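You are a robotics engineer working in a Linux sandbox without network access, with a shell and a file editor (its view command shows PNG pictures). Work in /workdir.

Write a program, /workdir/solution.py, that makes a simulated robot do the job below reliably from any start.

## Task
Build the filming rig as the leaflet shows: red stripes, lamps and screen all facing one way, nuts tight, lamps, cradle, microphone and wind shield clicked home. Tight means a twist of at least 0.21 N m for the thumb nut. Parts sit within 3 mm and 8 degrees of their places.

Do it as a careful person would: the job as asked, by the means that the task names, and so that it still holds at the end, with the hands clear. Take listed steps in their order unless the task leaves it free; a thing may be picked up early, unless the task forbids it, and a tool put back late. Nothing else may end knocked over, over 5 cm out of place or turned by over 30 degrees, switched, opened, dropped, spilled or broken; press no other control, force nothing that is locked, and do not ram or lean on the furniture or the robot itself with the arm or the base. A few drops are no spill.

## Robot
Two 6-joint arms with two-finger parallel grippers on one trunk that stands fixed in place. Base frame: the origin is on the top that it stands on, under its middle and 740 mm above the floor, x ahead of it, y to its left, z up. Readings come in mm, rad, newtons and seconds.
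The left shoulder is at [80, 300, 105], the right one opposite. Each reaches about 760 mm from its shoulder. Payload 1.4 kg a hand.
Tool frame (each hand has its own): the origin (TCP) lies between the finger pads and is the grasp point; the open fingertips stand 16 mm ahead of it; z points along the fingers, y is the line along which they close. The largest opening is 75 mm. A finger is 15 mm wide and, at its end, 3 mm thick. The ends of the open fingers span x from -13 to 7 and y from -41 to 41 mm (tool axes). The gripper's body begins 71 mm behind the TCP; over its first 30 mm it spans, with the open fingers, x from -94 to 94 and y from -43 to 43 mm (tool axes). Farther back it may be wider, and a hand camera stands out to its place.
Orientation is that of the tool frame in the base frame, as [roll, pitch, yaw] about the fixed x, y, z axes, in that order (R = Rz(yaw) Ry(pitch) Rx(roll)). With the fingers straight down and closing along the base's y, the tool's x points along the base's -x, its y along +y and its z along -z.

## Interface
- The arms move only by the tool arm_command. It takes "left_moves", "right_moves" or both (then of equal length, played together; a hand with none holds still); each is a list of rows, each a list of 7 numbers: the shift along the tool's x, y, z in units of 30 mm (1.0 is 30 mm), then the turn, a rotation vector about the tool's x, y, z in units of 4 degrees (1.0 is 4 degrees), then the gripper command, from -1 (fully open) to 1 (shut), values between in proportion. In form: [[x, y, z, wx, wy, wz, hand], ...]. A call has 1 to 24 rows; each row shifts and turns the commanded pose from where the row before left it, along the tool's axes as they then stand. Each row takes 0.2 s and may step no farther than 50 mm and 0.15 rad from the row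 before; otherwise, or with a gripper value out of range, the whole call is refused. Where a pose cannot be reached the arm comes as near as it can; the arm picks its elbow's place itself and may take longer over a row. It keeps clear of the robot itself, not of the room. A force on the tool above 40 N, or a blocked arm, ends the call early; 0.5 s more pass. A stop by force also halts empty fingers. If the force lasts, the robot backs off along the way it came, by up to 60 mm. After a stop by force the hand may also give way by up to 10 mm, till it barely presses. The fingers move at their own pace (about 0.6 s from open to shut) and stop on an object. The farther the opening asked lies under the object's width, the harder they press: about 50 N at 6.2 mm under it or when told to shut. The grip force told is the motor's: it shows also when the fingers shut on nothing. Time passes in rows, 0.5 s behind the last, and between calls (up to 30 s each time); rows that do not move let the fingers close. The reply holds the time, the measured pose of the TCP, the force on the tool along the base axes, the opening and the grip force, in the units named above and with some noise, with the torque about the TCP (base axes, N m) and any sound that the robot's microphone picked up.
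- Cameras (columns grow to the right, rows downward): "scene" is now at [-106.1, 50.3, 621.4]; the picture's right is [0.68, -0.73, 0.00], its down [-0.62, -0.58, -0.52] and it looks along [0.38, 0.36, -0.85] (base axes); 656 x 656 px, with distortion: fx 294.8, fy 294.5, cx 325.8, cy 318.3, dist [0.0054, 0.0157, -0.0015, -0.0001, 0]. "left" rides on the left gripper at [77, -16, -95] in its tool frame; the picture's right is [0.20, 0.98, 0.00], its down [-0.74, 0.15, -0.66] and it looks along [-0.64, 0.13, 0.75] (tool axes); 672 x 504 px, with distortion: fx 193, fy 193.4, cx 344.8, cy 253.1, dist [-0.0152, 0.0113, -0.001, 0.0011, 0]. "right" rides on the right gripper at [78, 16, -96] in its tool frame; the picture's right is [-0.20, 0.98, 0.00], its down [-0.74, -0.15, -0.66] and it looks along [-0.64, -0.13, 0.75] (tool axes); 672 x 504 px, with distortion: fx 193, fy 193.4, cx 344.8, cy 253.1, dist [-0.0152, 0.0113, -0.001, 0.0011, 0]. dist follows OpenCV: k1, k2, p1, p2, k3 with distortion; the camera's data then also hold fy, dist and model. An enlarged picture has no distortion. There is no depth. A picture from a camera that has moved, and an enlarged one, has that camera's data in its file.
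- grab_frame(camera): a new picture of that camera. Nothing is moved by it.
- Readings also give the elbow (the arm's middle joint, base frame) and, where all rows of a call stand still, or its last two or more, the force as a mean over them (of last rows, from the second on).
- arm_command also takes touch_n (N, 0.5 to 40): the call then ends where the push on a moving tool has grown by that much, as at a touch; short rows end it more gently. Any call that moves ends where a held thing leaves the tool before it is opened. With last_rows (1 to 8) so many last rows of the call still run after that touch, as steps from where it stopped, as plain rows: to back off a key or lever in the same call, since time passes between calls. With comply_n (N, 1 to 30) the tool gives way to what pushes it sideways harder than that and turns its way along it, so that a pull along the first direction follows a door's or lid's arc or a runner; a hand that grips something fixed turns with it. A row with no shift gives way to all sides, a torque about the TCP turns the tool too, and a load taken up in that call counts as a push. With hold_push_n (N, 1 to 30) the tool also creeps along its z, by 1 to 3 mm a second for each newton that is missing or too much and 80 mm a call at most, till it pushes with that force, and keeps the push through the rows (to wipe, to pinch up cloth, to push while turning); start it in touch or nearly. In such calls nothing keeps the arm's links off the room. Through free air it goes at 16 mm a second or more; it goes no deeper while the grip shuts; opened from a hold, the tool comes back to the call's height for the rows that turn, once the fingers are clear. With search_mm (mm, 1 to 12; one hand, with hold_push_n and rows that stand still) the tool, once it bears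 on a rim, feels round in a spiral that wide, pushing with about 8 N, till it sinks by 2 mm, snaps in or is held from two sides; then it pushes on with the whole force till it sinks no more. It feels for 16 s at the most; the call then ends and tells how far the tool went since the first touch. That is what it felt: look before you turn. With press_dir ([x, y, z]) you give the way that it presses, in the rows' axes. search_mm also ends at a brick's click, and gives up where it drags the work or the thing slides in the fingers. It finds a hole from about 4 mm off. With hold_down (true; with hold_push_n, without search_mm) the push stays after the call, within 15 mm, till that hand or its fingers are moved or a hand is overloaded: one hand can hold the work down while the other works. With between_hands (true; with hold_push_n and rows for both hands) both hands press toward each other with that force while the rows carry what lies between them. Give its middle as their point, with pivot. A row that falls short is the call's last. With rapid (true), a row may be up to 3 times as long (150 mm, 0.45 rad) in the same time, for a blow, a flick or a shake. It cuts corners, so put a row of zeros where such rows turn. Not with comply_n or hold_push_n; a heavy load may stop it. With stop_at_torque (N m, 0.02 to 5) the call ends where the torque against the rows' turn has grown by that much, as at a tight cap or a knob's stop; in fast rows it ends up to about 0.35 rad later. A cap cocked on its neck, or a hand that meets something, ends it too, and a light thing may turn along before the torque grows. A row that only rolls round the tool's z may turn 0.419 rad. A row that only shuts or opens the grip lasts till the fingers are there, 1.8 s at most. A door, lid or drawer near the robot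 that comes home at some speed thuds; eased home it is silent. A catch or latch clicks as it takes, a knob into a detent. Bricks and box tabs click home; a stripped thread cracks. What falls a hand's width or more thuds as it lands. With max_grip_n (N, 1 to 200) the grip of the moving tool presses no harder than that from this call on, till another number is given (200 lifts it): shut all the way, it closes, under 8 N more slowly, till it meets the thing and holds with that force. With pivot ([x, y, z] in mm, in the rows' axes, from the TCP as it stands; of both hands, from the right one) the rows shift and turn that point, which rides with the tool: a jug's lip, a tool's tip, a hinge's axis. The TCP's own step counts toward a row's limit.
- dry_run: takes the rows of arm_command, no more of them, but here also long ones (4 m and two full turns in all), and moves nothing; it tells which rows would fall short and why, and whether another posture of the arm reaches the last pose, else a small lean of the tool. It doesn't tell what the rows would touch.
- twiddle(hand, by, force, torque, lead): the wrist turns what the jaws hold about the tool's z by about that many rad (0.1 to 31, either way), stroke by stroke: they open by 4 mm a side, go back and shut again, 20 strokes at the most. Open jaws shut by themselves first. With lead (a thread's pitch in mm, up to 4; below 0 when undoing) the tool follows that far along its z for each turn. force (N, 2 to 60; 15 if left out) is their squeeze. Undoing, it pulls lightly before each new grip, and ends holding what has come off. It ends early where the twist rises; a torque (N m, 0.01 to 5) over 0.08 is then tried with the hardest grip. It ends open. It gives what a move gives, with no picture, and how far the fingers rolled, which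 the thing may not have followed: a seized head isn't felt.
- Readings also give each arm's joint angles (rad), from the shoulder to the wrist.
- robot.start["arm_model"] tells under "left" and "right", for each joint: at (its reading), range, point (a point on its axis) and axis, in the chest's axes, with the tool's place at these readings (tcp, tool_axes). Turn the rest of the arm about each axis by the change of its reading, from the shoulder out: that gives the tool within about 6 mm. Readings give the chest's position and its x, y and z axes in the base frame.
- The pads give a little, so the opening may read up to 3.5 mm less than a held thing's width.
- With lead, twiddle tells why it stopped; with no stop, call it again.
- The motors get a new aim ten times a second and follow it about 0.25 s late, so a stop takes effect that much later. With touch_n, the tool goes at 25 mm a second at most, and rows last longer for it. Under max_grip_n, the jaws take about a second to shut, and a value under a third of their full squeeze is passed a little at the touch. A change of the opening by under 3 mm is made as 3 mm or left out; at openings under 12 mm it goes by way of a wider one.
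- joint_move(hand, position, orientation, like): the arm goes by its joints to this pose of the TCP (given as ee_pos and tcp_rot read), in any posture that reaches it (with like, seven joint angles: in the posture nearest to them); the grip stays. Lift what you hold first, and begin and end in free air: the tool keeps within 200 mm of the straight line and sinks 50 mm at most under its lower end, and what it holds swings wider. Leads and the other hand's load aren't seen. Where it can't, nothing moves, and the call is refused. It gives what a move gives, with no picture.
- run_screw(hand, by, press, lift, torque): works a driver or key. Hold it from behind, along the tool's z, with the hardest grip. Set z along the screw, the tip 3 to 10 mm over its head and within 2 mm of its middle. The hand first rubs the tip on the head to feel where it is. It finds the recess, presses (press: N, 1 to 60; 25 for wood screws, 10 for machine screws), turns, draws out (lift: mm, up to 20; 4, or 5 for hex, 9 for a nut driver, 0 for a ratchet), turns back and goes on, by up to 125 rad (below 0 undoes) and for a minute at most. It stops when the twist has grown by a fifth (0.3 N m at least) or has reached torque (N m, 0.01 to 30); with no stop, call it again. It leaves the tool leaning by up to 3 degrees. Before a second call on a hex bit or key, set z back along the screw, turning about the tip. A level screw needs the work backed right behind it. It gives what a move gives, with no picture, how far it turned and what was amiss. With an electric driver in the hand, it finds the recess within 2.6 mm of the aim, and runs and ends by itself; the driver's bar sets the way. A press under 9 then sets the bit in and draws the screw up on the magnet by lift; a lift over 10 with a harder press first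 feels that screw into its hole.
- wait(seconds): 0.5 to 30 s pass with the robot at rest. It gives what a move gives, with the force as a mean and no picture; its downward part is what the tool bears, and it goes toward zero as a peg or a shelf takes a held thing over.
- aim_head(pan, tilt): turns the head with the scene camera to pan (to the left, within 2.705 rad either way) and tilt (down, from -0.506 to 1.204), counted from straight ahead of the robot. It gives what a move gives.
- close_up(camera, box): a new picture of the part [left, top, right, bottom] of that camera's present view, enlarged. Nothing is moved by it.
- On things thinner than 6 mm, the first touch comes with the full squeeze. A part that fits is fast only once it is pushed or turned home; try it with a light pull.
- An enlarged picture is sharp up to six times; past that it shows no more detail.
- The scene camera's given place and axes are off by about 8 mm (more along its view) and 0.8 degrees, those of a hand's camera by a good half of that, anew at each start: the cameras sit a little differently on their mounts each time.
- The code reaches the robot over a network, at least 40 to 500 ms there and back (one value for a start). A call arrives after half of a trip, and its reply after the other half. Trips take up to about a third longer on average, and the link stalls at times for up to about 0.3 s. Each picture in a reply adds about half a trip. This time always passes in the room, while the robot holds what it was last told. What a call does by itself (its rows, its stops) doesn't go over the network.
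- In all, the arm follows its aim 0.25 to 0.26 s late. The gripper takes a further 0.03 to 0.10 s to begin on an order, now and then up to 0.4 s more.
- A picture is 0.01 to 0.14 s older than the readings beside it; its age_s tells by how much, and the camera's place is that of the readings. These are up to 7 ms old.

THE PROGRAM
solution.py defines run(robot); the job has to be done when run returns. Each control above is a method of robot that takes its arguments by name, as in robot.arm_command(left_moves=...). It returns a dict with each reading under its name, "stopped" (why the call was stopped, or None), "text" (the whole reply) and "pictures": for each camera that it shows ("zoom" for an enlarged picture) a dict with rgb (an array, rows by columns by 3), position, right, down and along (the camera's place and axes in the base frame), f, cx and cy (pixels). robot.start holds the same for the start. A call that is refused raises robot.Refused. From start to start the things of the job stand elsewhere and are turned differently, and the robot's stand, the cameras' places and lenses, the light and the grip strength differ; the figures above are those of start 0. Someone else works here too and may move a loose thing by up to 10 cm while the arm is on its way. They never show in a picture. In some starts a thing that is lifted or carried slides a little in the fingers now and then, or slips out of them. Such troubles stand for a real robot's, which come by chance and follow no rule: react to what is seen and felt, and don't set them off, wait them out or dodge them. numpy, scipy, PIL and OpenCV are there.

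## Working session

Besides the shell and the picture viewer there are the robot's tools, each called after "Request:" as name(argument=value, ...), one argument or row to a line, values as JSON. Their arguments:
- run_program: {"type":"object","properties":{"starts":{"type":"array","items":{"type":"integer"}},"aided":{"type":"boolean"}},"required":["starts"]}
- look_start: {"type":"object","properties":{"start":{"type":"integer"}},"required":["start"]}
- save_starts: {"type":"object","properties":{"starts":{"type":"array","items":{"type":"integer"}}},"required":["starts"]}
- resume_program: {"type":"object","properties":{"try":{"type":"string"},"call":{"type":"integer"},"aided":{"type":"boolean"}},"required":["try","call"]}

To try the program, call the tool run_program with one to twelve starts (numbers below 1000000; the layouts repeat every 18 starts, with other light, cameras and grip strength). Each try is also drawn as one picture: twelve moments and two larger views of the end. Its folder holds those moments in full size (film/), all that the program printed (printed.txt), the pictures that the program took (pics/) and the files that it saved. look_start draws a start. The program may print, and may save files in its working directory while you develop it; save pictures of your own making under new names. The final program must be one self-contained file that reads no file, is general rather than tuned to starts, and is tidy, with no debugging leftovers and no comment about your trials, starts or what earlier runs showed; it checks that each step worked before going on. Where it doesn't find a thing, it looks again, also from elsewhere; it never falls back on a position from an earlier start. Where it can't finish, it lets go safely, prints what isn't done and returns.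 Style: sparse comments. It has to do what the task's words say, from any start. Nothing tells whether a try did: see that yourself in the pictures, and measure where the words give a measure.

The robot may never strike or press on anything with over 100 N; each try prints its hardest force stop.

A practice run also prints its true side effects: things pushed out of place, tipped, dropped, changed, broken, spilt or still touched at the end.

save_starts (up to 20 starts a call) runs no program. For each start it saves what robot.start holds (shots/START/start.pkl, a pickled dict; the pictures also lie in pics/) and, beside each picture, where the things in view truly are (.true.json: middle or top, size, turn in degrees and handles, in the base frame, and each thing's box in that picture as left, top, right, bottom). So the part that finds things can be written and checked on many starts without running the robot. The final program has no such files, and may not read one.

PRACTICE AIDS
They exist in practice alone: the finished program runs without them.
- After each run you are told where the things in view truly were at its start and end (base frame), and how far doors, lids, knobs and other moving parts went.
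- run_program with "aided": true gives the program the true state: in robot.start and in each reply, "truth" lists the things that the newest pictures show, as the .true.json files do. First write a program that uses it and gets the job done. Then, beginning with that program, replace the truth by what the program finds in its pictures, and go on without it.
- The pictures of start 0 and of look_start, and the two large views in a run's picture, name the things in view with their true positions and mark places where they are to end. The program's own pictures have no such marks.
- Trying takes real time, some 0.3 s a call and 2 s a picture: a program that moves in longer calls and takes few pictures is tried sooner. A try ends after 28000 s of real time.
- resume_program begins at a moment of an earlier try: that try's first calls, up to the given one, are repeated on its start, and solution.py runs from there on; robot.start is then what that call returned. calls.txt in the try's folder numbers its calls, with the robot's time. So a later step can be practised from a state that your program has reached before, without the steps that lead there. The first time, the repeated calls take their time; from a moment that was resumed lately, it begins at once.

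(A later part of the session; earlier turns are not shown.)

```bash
        arm.travel(shifted(goal, 25 * EZ))
        arm.move(shifted(goal, 6 * EZ))
        arm.learn()
        arm.move(shifted(goal, -EZ), step=3)
        self.world.put(body, None, frame(body.pose[:3, 3] * (1, 1, 0), yaw=yaw_of(body.pose)), (2, 2, 0), (0, 0, 2))
        arm.grip(arm.gap + 14)
        self.back_off(arm, 30)

    def hand_over(self, seat):
        """Passes the phone to the right hand, for a rig that stands too close to the left arm."""
        body, left, right = seat.body, self.left, self.right
        for thing in (self.trays[0], self.base):
            self.look_from_above(right, *thing.pose[:2, 3], right.bearing(thing.pose[:3, 3]))
        right.travel(right.home)
        taken = choose_grasp(right, body, PHONE_TAKEN, MEETING, seat.pose)[0]

        def plan():
            right.tool.local = MEETING @ taken.pose
            try:
                seat.grasp = choose_grasp(left, body, PHONE_GIVEN, body.pose, MEETING)[0]
            finally:
                right.tool.local = right.tool_at(right.q)
            return seat.grasp

        self.pick(left, body, plan)
        left.travel(MEETING @ inv(body.local))
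        self.look(left)
        right.aim_fingers(30)
        right.travel(body.pose @ shifted(taken.pose, -65 * EY))
        self.look(right)
        right.move(body.pose @ shifted(taken.pose, -42 * EY))
        right.learn()
        self.close_look(right, body)
        self.seize(right, body, taken, -4 * body.pose[:3, 1])
        seat.grasp = taken
        left.grip(30)
        left.move(shifted(left.pose, 50 * body.pose[:3, 1] + 10 * EZ))
        left.travel(tool_pose((300, 560, 170), 50, 20))
        self.look(right)

    # Setting in

    def set_in(self, arm, seat):
        arm.heard = ""
        self.enter(arm, seat)
        if seat.body.kind == "nut":
            return self.start_thread(arm, seat)
        arm.move(seat.goal(arm, seat.grasp.drop), step=4)
        for force in () if seat.grasp.drop else (12, 19, 25, 30, 34) if seat.part.clicks and not seat.part.soft else (4,):
            arm.move(seat.goal(arm, max(0, seat.offset()[2] - 2)), push=force, at=seat.pose[:3, 3])
            if "snap" in arm.heard:
                break
        arm.move(seat.goal(arm, seat.offset()[2]))
        seat.clicked = "snap" in arm.heard
        self.world.put(seat.body, seat.parent, seat.local, (0.3, 0.3, 0.5), 0.7)
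        arm.grip(seat.grasp.width + 10)
        self.back_off(arm, seat.body.shape.corners[:, 2].max() - seat.grasp.pose[2, 3] + 26 - seat.grasp.drop)
        self.look(arm)

    def enter(self, arm, seat):
        """Lines a held part up over its seat and lowers it till it has entered."""
        body, part = seat.body, seat.part
        top = part.entry + part.rim
        arm.travel(seat.goal(arm, top + 14))
        self.look(arm)
        for attempt in range(5):
            for height in (top + 7, top + 4):
                arm.move(seat.goal(arm, height))
                arm.learn()
                self.close_look(arm, body, height - part.entry + 5)
            for _ in range(4):
                arm.move(seat.goal(arm, top + 2))
                arm.learn()
                if norm(seat.offset()[:2]) < 0.7:
                    break
            depth = max(part.entry - 6, -2)
            arm.move(seat.goal(arm, depth), step=2)
            if seat.offset()[2] > part.entry - 2.5:
                turn = np.arange(1, 25) * np.pi / 4 + attempt
                radius = np.r_[np.linspace(0.5, 2.5 + attempt / 2, 21), 2, 1, 0]
                arm.follow([seat.goal(arm, part.entry - 4, (r * np.cos(a), r * np.sin(a))) for r, a in zip(radius, turn)])
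                arm.move(seat.goal(arm, depth), step=2)
            if seat.offset()[2] < part.entry - 2.5:
                return
        raise Trouble(f"the {body.kind} does not go in")

    def finish(self, seat):
        if seat.body.kind == "nut":
            self.screw_down(self.left, seat)
        elif seat.part.clicks and not seat.clicked:
            self.press_on(self.left, seat, (8, 13, 19, 25, 31))
            if not seat.clicked:
                raise Trouble(f"the {seat.body.kind} does not click home")

    def press_on(self, arm, seat, forces):
        """Presses on top of a part with the shut fingers, harder each time, till it clicks."""
        top = seat.body.shape.corners[:, 2].max()
        arm.grip(8)
        pose = seat.pose @ shifted(seat.grasp.pose, top * EZ - apply(seat.grasp.pose, 16 * EZ))
        arm.settle(shifted(pose, 10 * EZ), within=1.5)
        arm.move(pose, step=3)
        arm.heard = ""
        for force in forces:
            arm.move(pose, push=force, at=apply(pose, 16 * EZ))
            if "snap" in arm.heard:
                seat.clicked = True
                break
        arm.move(shifted(pose, 15 * EZ))
        self.look(arm)

    # The nuts; headings count from the line between the arm's foot and the post

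    def over_nut(self, arm, seat, heading, height):
        at = seat.pose[:3, 3] + (height + 19) * EZ
        return arm.leaned(tool_pose(at, arm.bearing(at) + heading, 0), at - 10 * EZ)

    def swing(self, arm, seat, heading, height, **options):
        """Turns the hand about the post, ending at a height of the nut over its seat."""
        now = arm.tool_at(arm.target)
        start = wrap(np.arctan2(-now[0, 1], now[1, 1]) / DEG - arm.bearing(seat.pose[:3, 3])), now[2, 3] - seat.pose[2, 3] - 19
        path = np.linspace(start, (heading, height), int(abs(heading - start[0]) / 7.5) + 2)[1:]
        arm.follow([self.over_nut(arm, seat, *step) for step in path], **options)

    def start_thread(self, arm, seat):
        arm.move(seat.goal(arm, 6), step=2)
        if seat.offset()[2] > 11.5:
            raise Trouble("the nut does not reach the thread")
        self.swing(arm, seat, -70, 6)
        self.leave_nut(arm, seat)

    def leave_nut(self, arm, seat):
        nut = seat.body
        self.world.put(nut, seat.parent, frame(seat.place + seat.offset()[2] * EZ, yaw=yaw_of(inv(seat.parent.pose) @ nut.pose)),
                       (0.2, 0.2, 1), (0.3, 0.3, 8))
        arm.grip(42)

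    def regrip(self, arm, seat, heading):
        """Turns the open hand back, sees how high the nut is, and grips it there."""
        self.swing(arm, seat, heading, seat.offset()[2])
        self.close_look(arm, seat.body, 8)
        height = np.clip(seat.offset()[2], 0, 9)
        if norm(between(arm.pose, self.over_nut(arm, seat, heading, height))[:3]) > 2.5:
            arm.move(self.over_nut(arm, seat, heading, height))
        arm.grip(0)
        if abs(arm.gap - 29) > 2:
            raise Trouble("the fingers missed the nut")
        self.world.attach(seat.body, arm.tool)
        return height

    def screw_down(self, arm, seat):
        """Turns a nut down its post, stroke by stroke, till it is tight."""
        arm.trim = np.zeros(6)
        for _ in range(30):
            height = self.regrip(arm, seat, 75)
            try:
                self.swing(arm, seat, -75, height - PITCH * 150 / 360, stop_at_torque=0.3)
                resists = arm.twist(-EZ, seat.pose[:3, 3]) > 0.4
            except Trouble:
                resists = True
            self.leave_nut(arm, seat)
            if resists and self.tighten(arm, seat):
                self.back_off(arm, 35)
                return
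        raise Trouble("the nut does not come tight")

    def tighten(self, arm, seat):
        """Turns on in small steps till the twist is ample, or stays high while the pads slip."""
        height, twists = self.regrip(arm, seat, 45), []
        for heading in range(40, -45, -5):
            self.swing(arm, seat, heading, height)
            twists.append(arm.twist(-EZ, seat.pose[:3, 3]))
            if tight := twists[-1] > 0.7 or sum(twist > 0.47 for twist in twists) > 4:
                break
        arm.move(arm.pose)
        self.leave_nut(arm, seat)
        if tight and height > 2.5:
            raise Trouble("the nut jams above the bar")
        return tight

    def park(self):
        for arm in (self.right, self.left):
            if norm(between(arm.pose, arm.home)[:3]) > 40:
                arm.travel(arm.home)


def run(robot):
    builder = Builder(robot)
    to_do = list(builder.steps())
    try:
        builder.survey()
        while to_do:
            builder.install(to_do[0])
            to_do.pop(0)
    except Trouble as trouble:
        print(f"Stopped: {trouble}. Not in place: {', '.join(seat.body.kind for seat in to_do)}.")
    builder.park()
E
python3 - <<'E'
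def edit(p,*pairs):
    s=open(p).read()
    for a,b in pairs:
        assert s.count(a)==1,(p,a,s.count(a))
        s=s.replace(a,b)
    open(p,'w').write(s)
edit('/workdir/src/55_motion.py',('''def tool_pose(''','''class OutOfReach(Trouble):
    """No grasp serves both ends of a part's way."""


def tool_pose('''),
('''        self.rest()

    @property''','''        self.rest()
        self.home = tool_pose(self.chain.foot + (350, 0, 150), 0, 10)

    @property'''),
('''    def rest(self):''','''    def bearing(self, point):
        return np.arctan2(*(point - self.chain.foot)[1::-1]) / DEG

    def rest(self):'''))
edit('/workdir/dev.py',("'F',s.force.round(),'gap',s.gap,","'F',np.round(s.reply[s.side+'_force']),'gap',s.gap,s.squeeze,"),("'F',a.force,","'F',a.reply[a.side+'_force'],"),
("""    find=Eye.find
""","""    agreement=Eye.agreement
    def agreement2(s,view,body):
        r=agreement(s,view,body); print(f'   [{getattr(view,"n",0)}] agreement {body.kind} {r:.2f}'); return r
    Eye.agreement=agreement2
    twist=Arm.twist
    def twist2(s,*a):
        r=twist(s,*a); print(f'      twist {r:.2f} torque',s.reply[s.side+'_torque']); return r
    Arm.twist=twist2
    find=Eye.find
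"""))
E
./build.sh; cat > plan_t.py <<'E'
import sys;sys.path.insert(0,'/workdir')
from dev import *
import json
def setup(n,off=None):
    d=pickle.load(open(f'/workdir/shots/{n}/start.pkl','rb'))
    class F:
        start=d
    B=Builder(F);T={}
    for t in json.load(open(f'/workdir/shots/{n}/pics/000_scene.true.json'))['things']: T.setdefault(t['name'],[]).append(frame([*t['centre'][:2],0],yaw=t['yaw']-90))
    B.base.local=T['rig base'][0];B.bar.local=T['cross bar'][0];B.remote.local=T['shutter remote'][0]
    for b,t in zip(B.nuts,T['thumb nut']*2): b.local=t
    B.trays[1].local=T['phone cradle'][0]@frame([5,0,0]);a,b=T['battery pack'];B.trays[0].local=frame((a[:3,3]+b[:3,3])/2,a[:3,:3])@frame([-10,0,0])
    B.shield.local=frame((B.remote.local[:3,3]+B.base.local[:3,3]+[80,-130,0])/2)
    if off is not None: B.left.errors[0]=np.array(off)*DEG
    return B
hd=lambda T:round(np.arctan2(-T[0,1],T[1,1])/DEG)
def show(w,b,P,start,end):
    t=time.time(); g,turn=choose_grasp(w,b,P,start,end);G=g.pose
    Tp=end@frame(yaw=turn)@G;q=w.joints_for([start@G,Tp,shifted(Tp,EZ*(P.entry+3))])
    if VERB or w.chain.room(q).min()<1: print(f'  {b.kind:10s}',G[:3,3].round(),'drop',g.drop,'head',hd(start@G),hd(Tp),'tilt',round(np.arcsin(-G[2,0])/DEG),'room',w.chain.room(q).round(),'self',w.chain.self_gap(q).round(),'roll',(q[:2,5]/DEG).round(),f'{time.time()-t:.1f}s')
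    return g
VERB='-v' in sys.argv
if __name__=='__main__':
  for a in [x for x in sys.argv[1:] if ':' in x]:
    n,off=map(int,a.split(':'));B=setup(n,(0,0,0,off,0,0));w=B.left;print('start',a,B.base.local[:3,3])
    for s in B.steps():
        b=s.body
        try:
            try: show(w,b,s.part,b.pose,s.pose)
            except OutOfReach:
                if b.kind=='nut':
                    spot=B.free_spot(w,b); show(w,b,FAR_NUT,b.pose,spot); b.local=spot; show(w,b,s.part,b.pose,s.pose)
                elif b.kind=='phone':
                    g=show(B.right,b,PHONE_TAKEN,MEETING,s.pose); B.right.tool.local=MEETING@g.pose; show(w,b,PHONE_GIVEN,b.pose,MEETING)
                else: raise
        except Trouble as e: print('  FAIL',e)
        b.parent,b.local=s.parent,s.local
E
python3 plan_t.py -v 2:0 4:0; python3 plan_t.py 0:-6 2:-6 4:-6 7:-6 9:5 14:-3 8:0 11:0; python3 - <<'E'
import sys;sys.path.insert(0,'/workdir')
from plan_t import *
for n in range(0,18,3):
    B=setup(n); print([round(e.fit(e.lens,a.fingers),2) for a,e in B.eyes.items()],[a.camera.local[:3,3]-a.chain.mount[:3,3] for a in B.eyes])
E
```

```text
start 2:0 [240. 300.   0.]
  remote     [ 0.  0. 19.] drop 0 head -54 -90 tilt 10 room [28. 20. 20.] self [182.  81.  82.] roll [-13. -98.] 0.0s
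  microphone [ 0.  0. 44.] drop 0 head 23 -15 tilt 0 room [25. 28. 25.] self [132.  57.  58.] roll [-23.  -1.] 0.0s
  shield     [ 0.  0. 24.] drop 0 head -30 -15 tilt 0 room [25. 19. 13.] self [157.  59.  61.] roll [ 5. -1.] 0.0s
  tube       [ 0.  0. 50.] drop 0 head 68 0 tilt 15 room [40. 32.  7.] self [172.  20.  68.] roll [12. 27.] 0.2s
  tube       [ 0.  0. 50.] drop 0 head 68 60 tilt 25 room [51. 30. 11.] self [206.  19.  73.] roll [ 6. 36.] 0.3s
  bar        [ 0. 25. 19.] drop 0 head 95 90 tilt 0 room [33. 10.  3.] self [196.  43.  56.] roll [83. 64.] 0.0s
  nut        [ 0.  0. 19.] drop 7 head 68 -30 tilt 0 room [21. 11.  6.] self [191.  28.  32.] roll [34. -1.] 0.0s
  nut        [ 0.  0. 19.] drop 7 head -40 30 tilt 0 room [20. 11.  6.] self [208.  29.  34.] roll [-75.   1.] 0.0s
  cradle     [-8.  0. 72.] drop 0 head 8 0 tilt 25 room [35. 12. 10.] self [172.  18.  26.] roll [-59.  -0.] 0.0s
  lamp       [ 0.  0. 52.] drop 0 head 3 0 tilt 15 room [22. 14. 11.] self [206.  92.  97.] roll [82. 43.] 0.0s
  lamp       [ 0.  0. 52.] drop 0 head 3 0 tilt 15 room [29. 14. 11.] self [158.  76.  80.] roll [ 79. -43.] 0.0s
  battery    [ 0.  0. 52.] drop 11 head -87 -90 tilt 25 room [50. 10.  4.] self [198.  76.  85.] roll [-16. -47.] 0.1s
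  battery    [-1.  0. 51.] drop 11 head 3 0 tilt 25 room [35.  9.  2.] self [168.  83.  91.] roll [ 73. -53.] 0.1s
  filter     [-2.  0. 55.] drop 15 head 3 0 tilt 35 room [33. 17.  7.] self [226.  98. 114.] roll [72. 51.] 0.1s
  filter     [-2.  0. 55.] drop 15 head 3 0 tilt 35 room [42. 17.  7.] self [181.  79.  96.] roll [ 67. -51.] 0.1s
  phone      [  0. -52.  56.] drop 0 head 45 90 tilt 50 room [54. 48. 41.] self [157. 241. 222.] roll [  3. -11.] 0.0s
  FAIL no way to hold the phone
start 4:0 [240. 350.   0.]
  remote     [ 0.  0. 19.] drop 0 head 70 90 tilt 0 room [21. 35. 32.] self [216. 103. 104.] roll [97. 56.] 0.0s
  microphone [ 0.  0. 44.] drop 0 head 17 0 tilt 0 room [21. 28. 24.] self [165.  53.  54.] roll [-39.  -0.] 0.0s
  shield     [ 0.  0. 24.] drop 0 head -30 0 tilt 0 room [27. 19. 13.] self [151.  56.  59.] roll [-3. -0.] 0.0s
  tube       [ 0.  0. 50.] drop 0 head 77 30 tilt 10 room [27. 27.  2.] self [180.  23.  72.] roll [11. 36.] 0.3s
  tube       [ 0.  0. 50.] drop 0 head 62 60 tilt 15 room [26. 36. 11.] self [177.  29.  70.] roll [-6. 18.] 0.3s
  bar        [ 0.  0. 19.] drop 0 head 93 90 tilt 0 room [35. 11.  4.] self [170.  48.  60.] roll [75. 56.] 0.0s
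  nut        [ 0.  0. 19.] drop 7 head 48 0 tilt 0 room [24.  9.  5.] self [161.  27.  32.] roll [5. 8.] 0.0s
  nut        [ 0.  0. 19.] drop 7 head 142 30 tilt 0 room [20. 12.  7.] self [212.  43.  46.] roll [ 88. -10.] 0.0s
  cradle     [-8.  0. 72.] drop 0 head 2 0 tilt 30 room [25. 14. 12.] self [208.  22.  30.] roll [-76. -26.] 0.0s
  lamp       [ 0.  0. 52.] drop 0 head 0 0 tilt 20 room [29. 15. 12.] self [183.  65.  71.] roll [77. 33.] 0.0s
  lamp       [ 0.  0. 52.] drop 0 head 0 0 tilt 15 room [31. 15. 11.] self [109. 111. 113.] roll [ 69. -52.] 0.0s
  battery    [-1.  0. 51.] drop 11 head 0 0 tilt 25 room [35.  8.  2.] self [195.  76.  87.] roll [69. 40.] 0.1s
  battery    [-1.  0. 51.] drop 11 head 0 0 tilt 25 room [40.  9.  2.] self [126. 113. 117.] roll [ 61. -61.] 0.1s
  filter     [-2.  0. 55.] drop 15 head 0 0 tilt 40 room [46. 20. 11.] self [211.  58.  91.] roll [64. 40.] 0.1s
  filter     [-2.  0. 55.] drop 15 head 0 0 tilt 35 room [49. 17.  7.] self [146. 115. 124.] roll [ 54. -59.] 0.1s
  phone      [ 0. 45. 42.] drop 0 head 92 90 tilt 25 room [51.  5.  0.] self [219.  81.  88.] roll [10. 63.] 0.1s
start 0:-6 [240. 400.   0.]
  tube       [ 0.  0. 50.] drop 15 head 68 45 tilt 20 room [30. 24.  0.] self [189.  -2.  59.] roll [ 4. 37.] 0.3s
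  nut        [ 0.  0. 19.] drop 7 head -30 30 tilt 0 room [21.  3. -1.] self [188.  28.  33.] roll [-56.  15.] 0.0s
  battery    [ 0.  0. 45.] drop 11 head -8 0 tilt 40 room [26.  8.  1.] self [ 36. 118. 120.] roll [ 46. -74.] 0.1s
start 2:-6 [240. 300.   0.]
  bar        [ 0. 60. 19.] drop 0 head 95 90 tilt 10 room [28.  7. -0.] self [181.  36.  50.] roll [82. 62.] 0.0s
  nut        [ 0.  0. 19.] drop 7 head 128 -30 tilt 0 room [21.  5.  0.] self [204.  17.  22.] roll [91. -1.] 0.0s
  nut        [ 0.  0. 19.] drop 7 head -70 30 tilt 0 room [13.  5.  0.] self [198.  19.  24.] roll [-105.    1.] 0.0s
  battery    [ 0.  0. 45.] drop 11 head 3 0 tilt 35 room [33.  6. -0.] self [149.  61.  72.] roll [ 77. -60.] 0.1s
  FAIL no way to hold the phone
start 4:-6 [240. 350.   0.]
  nut        [ 0.  0. 19.] drop 7 head 108 0 tilt 0 room [22.  3. -1.] self [189.  18.  23.] roll [60.  8.] 0.0s
  battery    [ 0.  0. 45.] drop 11 head 0 0 tilt 35 room [34.  6. -0.] self [180.  50.  68.] roll [72. 47.] 0.1s
  battery    [ 0.  0. 45.] drop 11 head 0 0 tilt 40 room [41.  7.  0.] self [100.  91.  99.] roll [ 68. -70.] 0.1s
  FAIL no way to hold the phone
start 7:-6 [240. 300.   0.]
  bar        [ 0. 60. 19.] drop 0 head 78 90 tilt 10 room [28.  7. -0.] self [193.  36.  50.] roll [63. 62.] 0.0s
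  nut        [ 0.  0. 19.] drop 7 head -10 -30 tilt 0 room [21.  5.  0.] self [165.  18.  22.] roll [-42.  -1.] 0.0s
  nut        [ 0.  0. 19.] drop 7 head -58 30 tilt 0 room [14.  5.  0.] self [196.  19.  24.] roll [-86.   1.] 0.0s
  battery    [ 0.  0. 45.] drop 11 head -9 0 tilt 35 room [47.  6. -0.] self [181.  60.  72.] roll [ 51. -60.] 0.1s
  FAIL no way to hold the phone
start 9:5 [240. 300.   0.]
  phone      [ 0. 58. 42.] drop 0 head 73 90 tilt 10 room [35.  4. -1.] self [193.  85.  91.] roll [ 1. 62.] 0.1s
start 14:-3 [240. 300.   0.]
  FAIL no way to hold the phone
start 8:0 [240. 400.   0.]
  FAIL no way to hold the cradle
start 11:0 [240. 400.   0.]
[0.93, 0.96] [array([  5.11,  -4.31, -10.59]), array([-3.67, -1.3 ,  4.84])]
[0.97, 0.95] [array([-4.67,  0.84,  5.11]), array([-8.39, -8.06,  4.63])]
[0.97, 0.97] [array([ 0.77,  2.38, -0.01]), array([-3.83,  5.52,  2.77])]
[0.97, 0.97] [array([-5.96,  0.62,  4.54]), array([ 8.33,  1.44, -4.89])]
[0.97, 0.96] [array([-0.78,  4.91,  1.32]), array([ 4.7 , -2.15, -2.5 ])]
[0.96, 0.97] [array([-5.42,  4.32,  3.23]), array([-3.62,  1.44,  0.83])]
```

```bash
cd /workdir && ls && wc -l src/*.py && cat build.sh
```

```text
__pycache__
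build.sh
bundle.pkl
bundle.py
cams.pkl
core.py
dev.py
devlib.py
fing.pkl
geo.py
kin.py
lay.py
old
ov.py
pics
plan_t.py
rep.py
runs
sheet.py
shots
solution.py
src
start0
stiff.py
t1.py
t10.py
t11.py
t12.py
t13.py
t2.py
t3.py
t4.py
t5.py
t6.py
t7.py
t8.py
t9.py
viz.py
   81 src/10_math.py
  159 src/20_shape.py
  107 src/25_models.py
  153 src/30_vision.py
   82 src/40_arm.py
  205 src/50_world.py
  224 src/55_motion.py
  159 src/60_eye.py
  100 src/65_grasp.py
  119 src/68_scene.py
  358 src/70_task.py
 1747 total
#!/bin/bash
cd /workdir; cat src/*.py > core.py
```

```bash
cd /workdir && cat src/00* src/10_math.py src/20_shape.py src/25_models.py 2>/dev/null
```

```text
"""Builds the filming rig with the left arm.

The arm's readings are only roughly true, so every part is found by fitting its edges to the hand
camera's pictures, and a held part is steered by where it is seen relative to its seat.
Lengths are in mm. In a part's frame x is its front, z is up and the origin is at its underside.
"""
from contextlib import suppress
from dataclasses import dataclass, replace
from functools import cache
from itertools import pairwise

import cv2
import numpy as np
from scipy.linalg import block_diag
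from scipy.spatial import ConvexHull
from scipy.spatial.transform import Rotation

EX, EY, EZ = np.eye(3)
DEG = np.pi / 180
norm = np.linalg.norm


def unit(v):
    v = np.asarray(v, float)
    return v / np.maximum(norm(v, axis=-1, keepdims=True), 1e-9)


def rot(w):
    return cv2.Rodrigues(np.asarray(w, float))[0]


def rotvec(R):
    return Rotation.from_matrix(R).as_rotvec()


def frame(p=(0, 0, 0), R=None, yaw=0.0):
    T = np.eye(4)
    T[:3, :3] = rot(EZ * yaw * DEG) if R is None else R
    T[:3, 3] = p
    return T


def inv(T):
    return frame(-T[:3, :3].T @ T[:3, 3], T[:3, :3].T)


def apply(T, points):
    return np.asarray(points, float) @ T[:3, :3].T + T[:3, 3]


def shifted(T, d):
    return frame(T[:3, 3] + d, T[:3, :3])


def twisted(T, twist, about):
    """T shifted by twist[:3] and turned by twist[3:] about a point, in base axes."""
    R = rot(twist[3:])
    return frame(about + R @ (T[:3, 3] - about) + twist[:3], R @ T[:3, :3])


def between(A, B):
    """The twist about A's origin that takes A to B."""
    return np.r_[B[:3, 3] - A[:3, 3], rotvec(B[:3, :3] @ A[:3, :3].T)]


def carrier(T):
    """Takes a twist in T's own frame to one about the base frame's origin."""
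    R = T[:3, :3]
    return np.block([[R, np.cross(np.eye(3), T[:3, 3]) @ R], [np.zeros((3, 3)), R]])


def yaw_of(T):
    return np.arctan2(T[1, 0], T[0, 0]) / DEG


def lean_of(T):
    return np.arccos(np.clip(T[2, 2], -1, 1)) / DEG


def wrap(angle, period=360.0):
    return (angle + period / 2) % period - period / 2
PAINTS = ("any", "dark", "grey", "light", "red", "wood", "blue", "orange", "brass", "yellow", "pale yellow")


def polygon(r, z, sides):
    a = (np.arange(sides) + 0.5) * 2 * np.pi / sides
    return np.c_[r * np.cos(a), r * np.sin(a), np.full(sides, z)]


class Shape:
    """Edges to look for, and convex solids that hide what is behind them."""

    def __init__(self, step=1.5, pitch=6.0):
        self.step, self.pitch = step, pitch
        self.rows, self.solids, self.barrels, self.domes = [], [], [], []
        self.corners, self.skin = np.zeros((0, 3)), np.zeros((0, 3))

    def edge(self, points, along, inward, face, other_face, paint):
        """inward points from the edge into the face; other_face is the neighbouring face's normal."""
        n = len(points)
        parts = [np.broadcast_to(np.asarray(v, float), (n, 3)) for v in (points, along, inward, face, other_face)]
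        self.rows.append(np.c_[np.hstack(parts), np.full(n, PAINTS.index(paint)), np.full(n, len(self.rows))])

    def line(self, a, b, inward, face, other_face, paint):
        a, b = np.asarray(a, float), np.asarray(b, float)
        n = int(np.clip(norm(b - a) / self.step, 2, 90))
        points = a + np.outer((np.arange(n) + 1) / (n + 1), b - a)
        self.edge(points, unit(b - a), inward, face, other_face, paint)

    def solid(self, corners):
        corners = np.asarray(corners, float)
        hull = ConvexHull(corners)
        self.solids.append((np.unique(hull.equations.round(5), axis=0), corners))
        self.corners = np.vstack([self.corners, corners])
        points = []
        for a, b, c in corners[hull.simplices]:
            n = int(2 * max(norm(b - a), norm(c - a), norm(c - b)) / self.pitch) + 1
            i, j = np.triu_indices(n + 1)
            points.append(a + np.outer(i, b - a) / n + np.outer(n - j, c - a) / n)
        points = np.vstack(points)
        spaced = np.unique(np.floor(points / self.pitch), axis=0, return_index=True)[1]
        self.skin = np.vstack([self.skin, corners, points[spaced]])
        return self

    def box(self, x, y, z, paint=None, skip=()):
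        """skip names faces ("x-") or edges ("x-z+") that show no edge."""
        span = np.array([x, y, z], float)
        self.solid([(a, b, c) for a in x for b in y for c in z])
        for i, j, k in ((0, 1, 2), (0, 2, 1), (1, 2, 0)) if paint else ():
            for si, sj in ((0, 0), (0, 1), (1, 0), (1, 1)):
                names = "xyz"[i] + "-+"[si], "xyz"[j] + "-+"[sj]
                if not {names[0], names[1], names[0] + names[1]} & set(skip):
                    ends = np.zeros((2, 3))
                    ends[:, i], ends[:, j], ends[:, k] = span[i, si], span[j, sj], span[k]
                    ni, nj = np.eye(3)[i] * (2 * si - 1), np.eye(3)[j] * (2 * sj - 1)
                    self.line(ends[0], ends[1], -nj, ni, nj, paint)
        return self

    def patch(self, x, y, z, paint, face=EZ):
        """A flat rectangle; the coordinate along its face's normal is a single number."""
        span = np.array([np.broadcast_to(v, 2) for v in (x, y, z)], float)
        i, j = np.flatnonzero(span[:, 0] != span[:, 1])
        for u, v in ((i, j), (j, i)):
            for side in (0, 1):
                ends = span.T.copy()
                ends[:, u] = span[u, side]
                self.line(ends[0], ends[1], np.eye(3)[u] * (1 - 2 * side), face, face, paint)
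        return self

    def circle(self, r, z, paint, at=(0, 0), face=EZ, rim=False):
        n = int(max(16, 2 * np.pi * r / self.step * 1.5)) // 4
        for quarter in range(4):
            a = (quarter + np.arange(n) / n) * np.pi / 2
            out = np.c_[np.cos(a), np.sin(a), 0 * a]
            self.edge(np.r_[at, z] + r * out, np.cross(EZ, out), -out, face, out if rim else face, paint)
        return self

    def rim(self, r, z, paint, sides):
        """The upper edges of a prism."""
        ring = polygon(r, z, sides)
        for a, b in zip(ring, np.roll(ring, -1, 0)):
            out = unit((a + b) * (1, 1, 0))
            self.line(a, b, -out, EZ, out, paint)
        return self

    def cylinder(self, r, z, paint=None, at=(0, 0), rims=(0, 1), hides=True):
        a = np.arange(12) * np.pi / 6
        if hides:
            self.solid([(at[0] + r * c, at[1] + r * s, h) for c, s in zip(np.cos(a), np.sin(a)) for h in z])
        if paint:
            self.barrels.append((r, z, at, PAINTS.index(paint)))
            for end in rims:
                self.circle(r, z[end], paint, at, EZ * (2 * end - 1), rim=True)
        return self

    def dome(self, profile, paint, sides=48):
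        """A convex round body, given by (radius, height) pairs; only its outline is looked for."""
        self.domes.append((np.vstack([polygon(r, z, sides) for r, z in profile]), PAINTS.index(paint)))
        return self.solid(np.vstack([polygon(r, z, 12) for r, z in profile]))

    def outline(self, points, eye):
        middle = points.mean(0)
        p = (points - eye) @ np.linalg.svd([middle - eye])[2].T
        ring = points[ConvexHull(p[:, 1:] / np.abs(p[:, :1])).vertices]
        sides = np.roll(ring, -1, 0) - ring
        ends = np.cumsum(norm(sides, axis=1))
        run = np.arange(0, ends[-1], self.step)
        i = np.searchsorted(ends, run)
        along = unit(sides[i])
        at = ring[i] + sides[i] - along * (ends[i] - run)[:, None]
        out = unit(np.cross(along, at - eye))
        out *= np.sign(((at - middle) * out).sum(1))[:, None]
        return at, along, out, np.floor(6 * run / ends[-1])

    def samples(self, eye):
        """Edge points that face the eye: point, tangent, way into the paint, outward normal, paint, edge."""
        t = np.vstack([np.zeros((0, 17)), *self.rows])
        ray = unit(eye - t[:, :3])
        first, second = (t[:, 9:12] * ray).sum(1), (t[:, 12:15] * ray).sum(1)
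        flat = (t[:, 9:12] == t[:, 12:15]).all(1)
        inward = np.where(((second > first) & ~flat)[:, None], -t[:, 9:12], t[:, 6:9])
        sliver = (np.minimum(first, second) > 0) & (np.minimum(first, second) < 0.1)
        shown = (np.maximum(first, second) > 0.12) & ~sliver
        out = [np.c_[t[:, :6], inward, unit(t[:, 9:12] + t[:, 12:15]), t[:, 15:]][shown]]
        for k, (r, z, at, paint) in enumerate(self.barrels):
            d = eye[:2] - at
            if norm(d) > 1.2 * r:
                n = int(max(3, (z[1] - z[0]) / self.step))
                for side in (0, 1):
                    a = np.arctan2(d[1], d[0]) + (2 * side - 1) * np.arccos(r / norm(d))
                    o = np.array([np.cos(a), np.sin(a), 0])
                    rows = np.tile(np.r_[np.r_[at, 0] + r * o, EZ, -o, o, paint, len(self.rows) + 2 * k + side], (n, 1))
                    rows[:, 2] = np.linspace(z[0], z[1], n + 2)[1:-1]
                    out.append(rows)
        for points, paint in self.domes:
            at, along, normal, sector = self.outline(points, eye)
            out.append(np.c_[at, along, -normal, normal, np.full(len(at), paint), 900 + sector])
        return np.vstack(out)

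    def hides(self, points, eye, margin):
        """Which points lie behind this shape's solids, grown by the margin; all in its own frame."""
        hidden = np.zeros(len(points), bool)
        for planes, _ in self.solids:
            a = points @ planes[:, :3].T + planes[:, 3] - margin
            b = planes[:, :3] @ eye + planes[:, 3] - margin
            maybe = np.flatnonzero(~((a > 0) & (b > 0)).any(1) & ~hidden)
            a = a[maybe]
            cut = a / np.where(np.abs(a - b) < 1e-9, 1e-9, a - b)
            hidden[maybe] = np.where(a > 0, cut, 0).max(1) < np.where(b > 0, cut, 1).min(1)
        return hidden

    def distance(self, points, most=30.0):
        """The least distance of some points from this shape's solids; below zero inside."""
        for planes, corners in self.solids:
            near = ((points > corners.min(0) - most) & (points < corners.max(0) + most)).all(1)
            if near.any():
                beyond = np.maximum(points[near] - corners.max(0), corners.min(0) - points[near]).clip(0)
                gap = (points[near] @ planes[:, :3].T + planes[:, 3]).max(1)
                most = min(most, np.where(gap > 0, np.maximum(gap, norm(beyond, axis=1)), gap).min())
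        return most


POSTS = [(-40, -75), (-40, 75)]
SOCKET, BRACKET = (30, -50), (30, 45)


def both(half, middle=0.0):
    return middle - half, middle + half


def side(sign, a, b, middle=0.0):
    return sorted((middle + sign * a, middle + sign * b))


def base_shape():
    s = Shape().box(both(69.8), both(129.7), (0, 11.6), "grey").patch((58.7, 67.2), both(125.2), 12.6, "red")
    s.cylinder(11.9, (12, 25.7), at=SOCKET).circle(11.9, 25.7, "any", SOCKET).circle(6.3, 25.7, "any", SOCKET)
    for post, k in zip(POSTS, (-1, 1)):
        s.cylinder(3.9, (12, 121), "any", post, rims=())
        s.box(both(19.5, BRACKET[0]), side(k, 27.2, 29.6, BRACKET[1]), (12, 17.2), "any", skip=("z-",))
        for j in (-1, 1):
            s.box(side(j, 17.1, 19.5, BRACKET[0]), side(k, 13.2, 27.2, BRACKET[1]), (12, 17.2), "any", skip=("z-",))
    return s


def bar_shape():
    s = Shape().box(both(17.7), both(159.8), (0, 14), "any").patch((12.9, 17.5), both(155.2), 14, "red")
    for y in (-135, 0, 135):
        s.patch(both(6.4), both(6.4, y), 14, "any")
    return s.circle(4.4, 14, "any", (0, -75)).circle(4.4, 14, "any", (0, 75))


def lamp_shape():
    s = Shape().box(both(5.9), both(5.9), (0, 12), "dark", skip=("z+",)).box(both(9), both(9), (12, 22))
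    s.box((-9.8, 9.8), both(26.8), (22.2, 71.8), "dark", skip=("x+y-", "x+y+", "x+z-"))
    s.box((-25.9, -9.8), both(21.3), (22.2, 61.9), "dark", skip=("x+",)).patch((-23.1, -9.8), both(18.5), 61.9, "dark")
    s.box((9.8, 17.8), both(26.8), (22.2, 25), "dark", skip=("x-", "z+"))
    for k in (-1, 1):
        s.box((9.8, 17.8), side(k, 23.7, 26.8), (22.2, 71.8), "dark", skip=("x-",))
        s.box((14.9, 17.8), side(k, 20.5, 23.7), (25, 71.8), "dark", skip=("y" + "-+"[k > 0],))
    return s


def cradle_shape():
    s = Shape().box(both(5.9), both(5.9), (0, 12), "dark", skip=("z+",)).box(both(9.8), both(9.8), (12, 35.5), "dark")
    s.box(both(5.3), both(74.9), (36.5, 40)).box((5.3, 8.6), both(74.9), (36.5, 47), "dark")
    s.box((-8.6, -5.3), both(74.9), (36.5, 52), "dark").box((-8.6, -5.3), both(29.9), (52, 74), "dark", skip=("z-",))
    for k in (-1, 1):
        s.box(both(8.6), side(k, 74.9, 77.8), (36.5, 57.9), "dark")
    return s


def battery_shape():
    s = Shape().box(both(5.8), both(17.8), (0, 53.9), "blue")
    for k in (-1, 1):
        s.patch(k * 5.9, both(17.8), (43, 49), "any", k * EX).patch(both(5.8), k * 17.9, (43, 49), "any", k * EY)
    return s


def finger_shape(k, mirror):
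    """The finger on side k, in the tool's axes, with its pad in the plane y = 0."""
    s = Shape(pitch=4.0)
    middle = [(x, k * y, -10) for x in (-27, 6.5) for y in (0, 6)]
    s.solid(middle + [(x, k * y, z) for x, z in ((-8, 15), (0, 16), (6.5, 13)) for y in (0, 3)])
    s.solid(middle + [(x, k * y, z) for x in (-68, 6.5) for y in (0, 23) for z in (-52, -71)])
    for a, b, inward in np.multiply(FINGER_EDGES[k * mirror], (1, mirror, 1)):
        toward = unit((80, -17 * mirror, -94) - a)
        s.line(a, b, inward, toward, toward, "dark")
    return s


FINGER_EDGES = {
    -1: [((6.24, -2.42, 11.56), (6.21, -5.68, -6.8), (-0.5, 1.1, -0.7)),
         ((6.63, -5.41, -10.84), (5.23, -24.37, -53.93), (-0.5, 1.1, -0.7)),
         ((4.82, -24.94, -55.19), (5.56, -24.44, -61.73), (-0.5, 1.1, -0.7)),
         ((6.07, -24.03, -62.92), (5.78, -6.03, -62.74), (0.7, -0.2, 0.7)),
         ((-3.81, 0.94, 12.25), (-68.63, -2.99, -52.41), (-0.2, -1, 0)),
         ((5.56, -5.12, -62.35), (-27.12, -5.14, -62.27), (0.2, 1, 0))],
    1: [((6.82, 1.33, 11.16), (6.88, 5.85, -13.41), (-0.9, -0.8, -0.7)),
        ((7.19, 6.49, -16.2), (7.13, 20.81, -49.71), (-0.9, -0.8, -0.7)),
        ((5.85, 22.39, -51.07), (6.03, 22.24, -68.43), (-0.9, -0.8, -0.7)),
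        ((-7.63, -0.36, 13.77), (-53.76, 2.03, -39.75), (0.2, 1, 0)),
        ((3.94, -0.06, 14.89), (-5.44, 0.28, 15.58), (-0.5, 1.1, -0.7)),
        ((5.28, 21.89, -68.73), (5.81, -3.49, -69.04), (0.7, -0.2, 0.7))]}

SHAPES = {
    "base": base_shape(),
    "bar": bar_shape(),
    "lamp": lamp_shape(),
    "cradle": cradle_shape(),
    "battery": battery_shape(),
    "tray": Shape(pitch=20).box(both(85), both(95), (0, 19.8), "wood"),
    "filter": Shape().box(both(1.7), both(22.8), (0, 61.9), "orange"),
    "phone": Shape().box(both(4.2), both(73.3), (0, 70.6), "any"),
    "tube": Shape().cylinder(10.85, (0, 80), "dark").circle(4.4, 80, "dark"),
    "microphone": Shape().cylinder(5.9, (0, 12), "any", rims=(0,)).cylinder(10.8, (12, 58), "any")
                         .cylinder(8.9, (58, 79.6), "grey", rims=(1,)),
    "shield": Shape().dome([(16.8, 0.2)] + [(8.9 + 8 * np.cos(a), 31.7 + 8 * np.sin(a)) for a in np.linspace(0, 1.57, 7)],
                           "pale yellow"),
    "nut": Shape(1.0).cylinder(8, (0, 5)).dome([(14.5, 5), (15, 5.5), (15, 14.5), (14.5, 15)], "brass", 12)
                     .rim(14.55, 15, "brass", 12).circle(4.5, 15, "any"),
    "remote": Shape().box(both(14.6), both(24.6), (0, 17.9), "light")
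                     .circle(5.3, 18, "grey", (0, -11)).circle(5.3, 18, "grey", (0, 11)),
    **{f"{hand} finger {k}": finger_shape(k, mirror) for hand, mirror in (("left", 1), ("right", -1)) for k in (-1, 1)},
    "tool": Shape(pitch=9).box((-94, 7), both(46), (-104, -71)).cylinder(34, (-190, -104), at=(-44, 0)),
    "camera": Shape(pitch=5).box(both(14), both(14), (-22, 4)),
}
```

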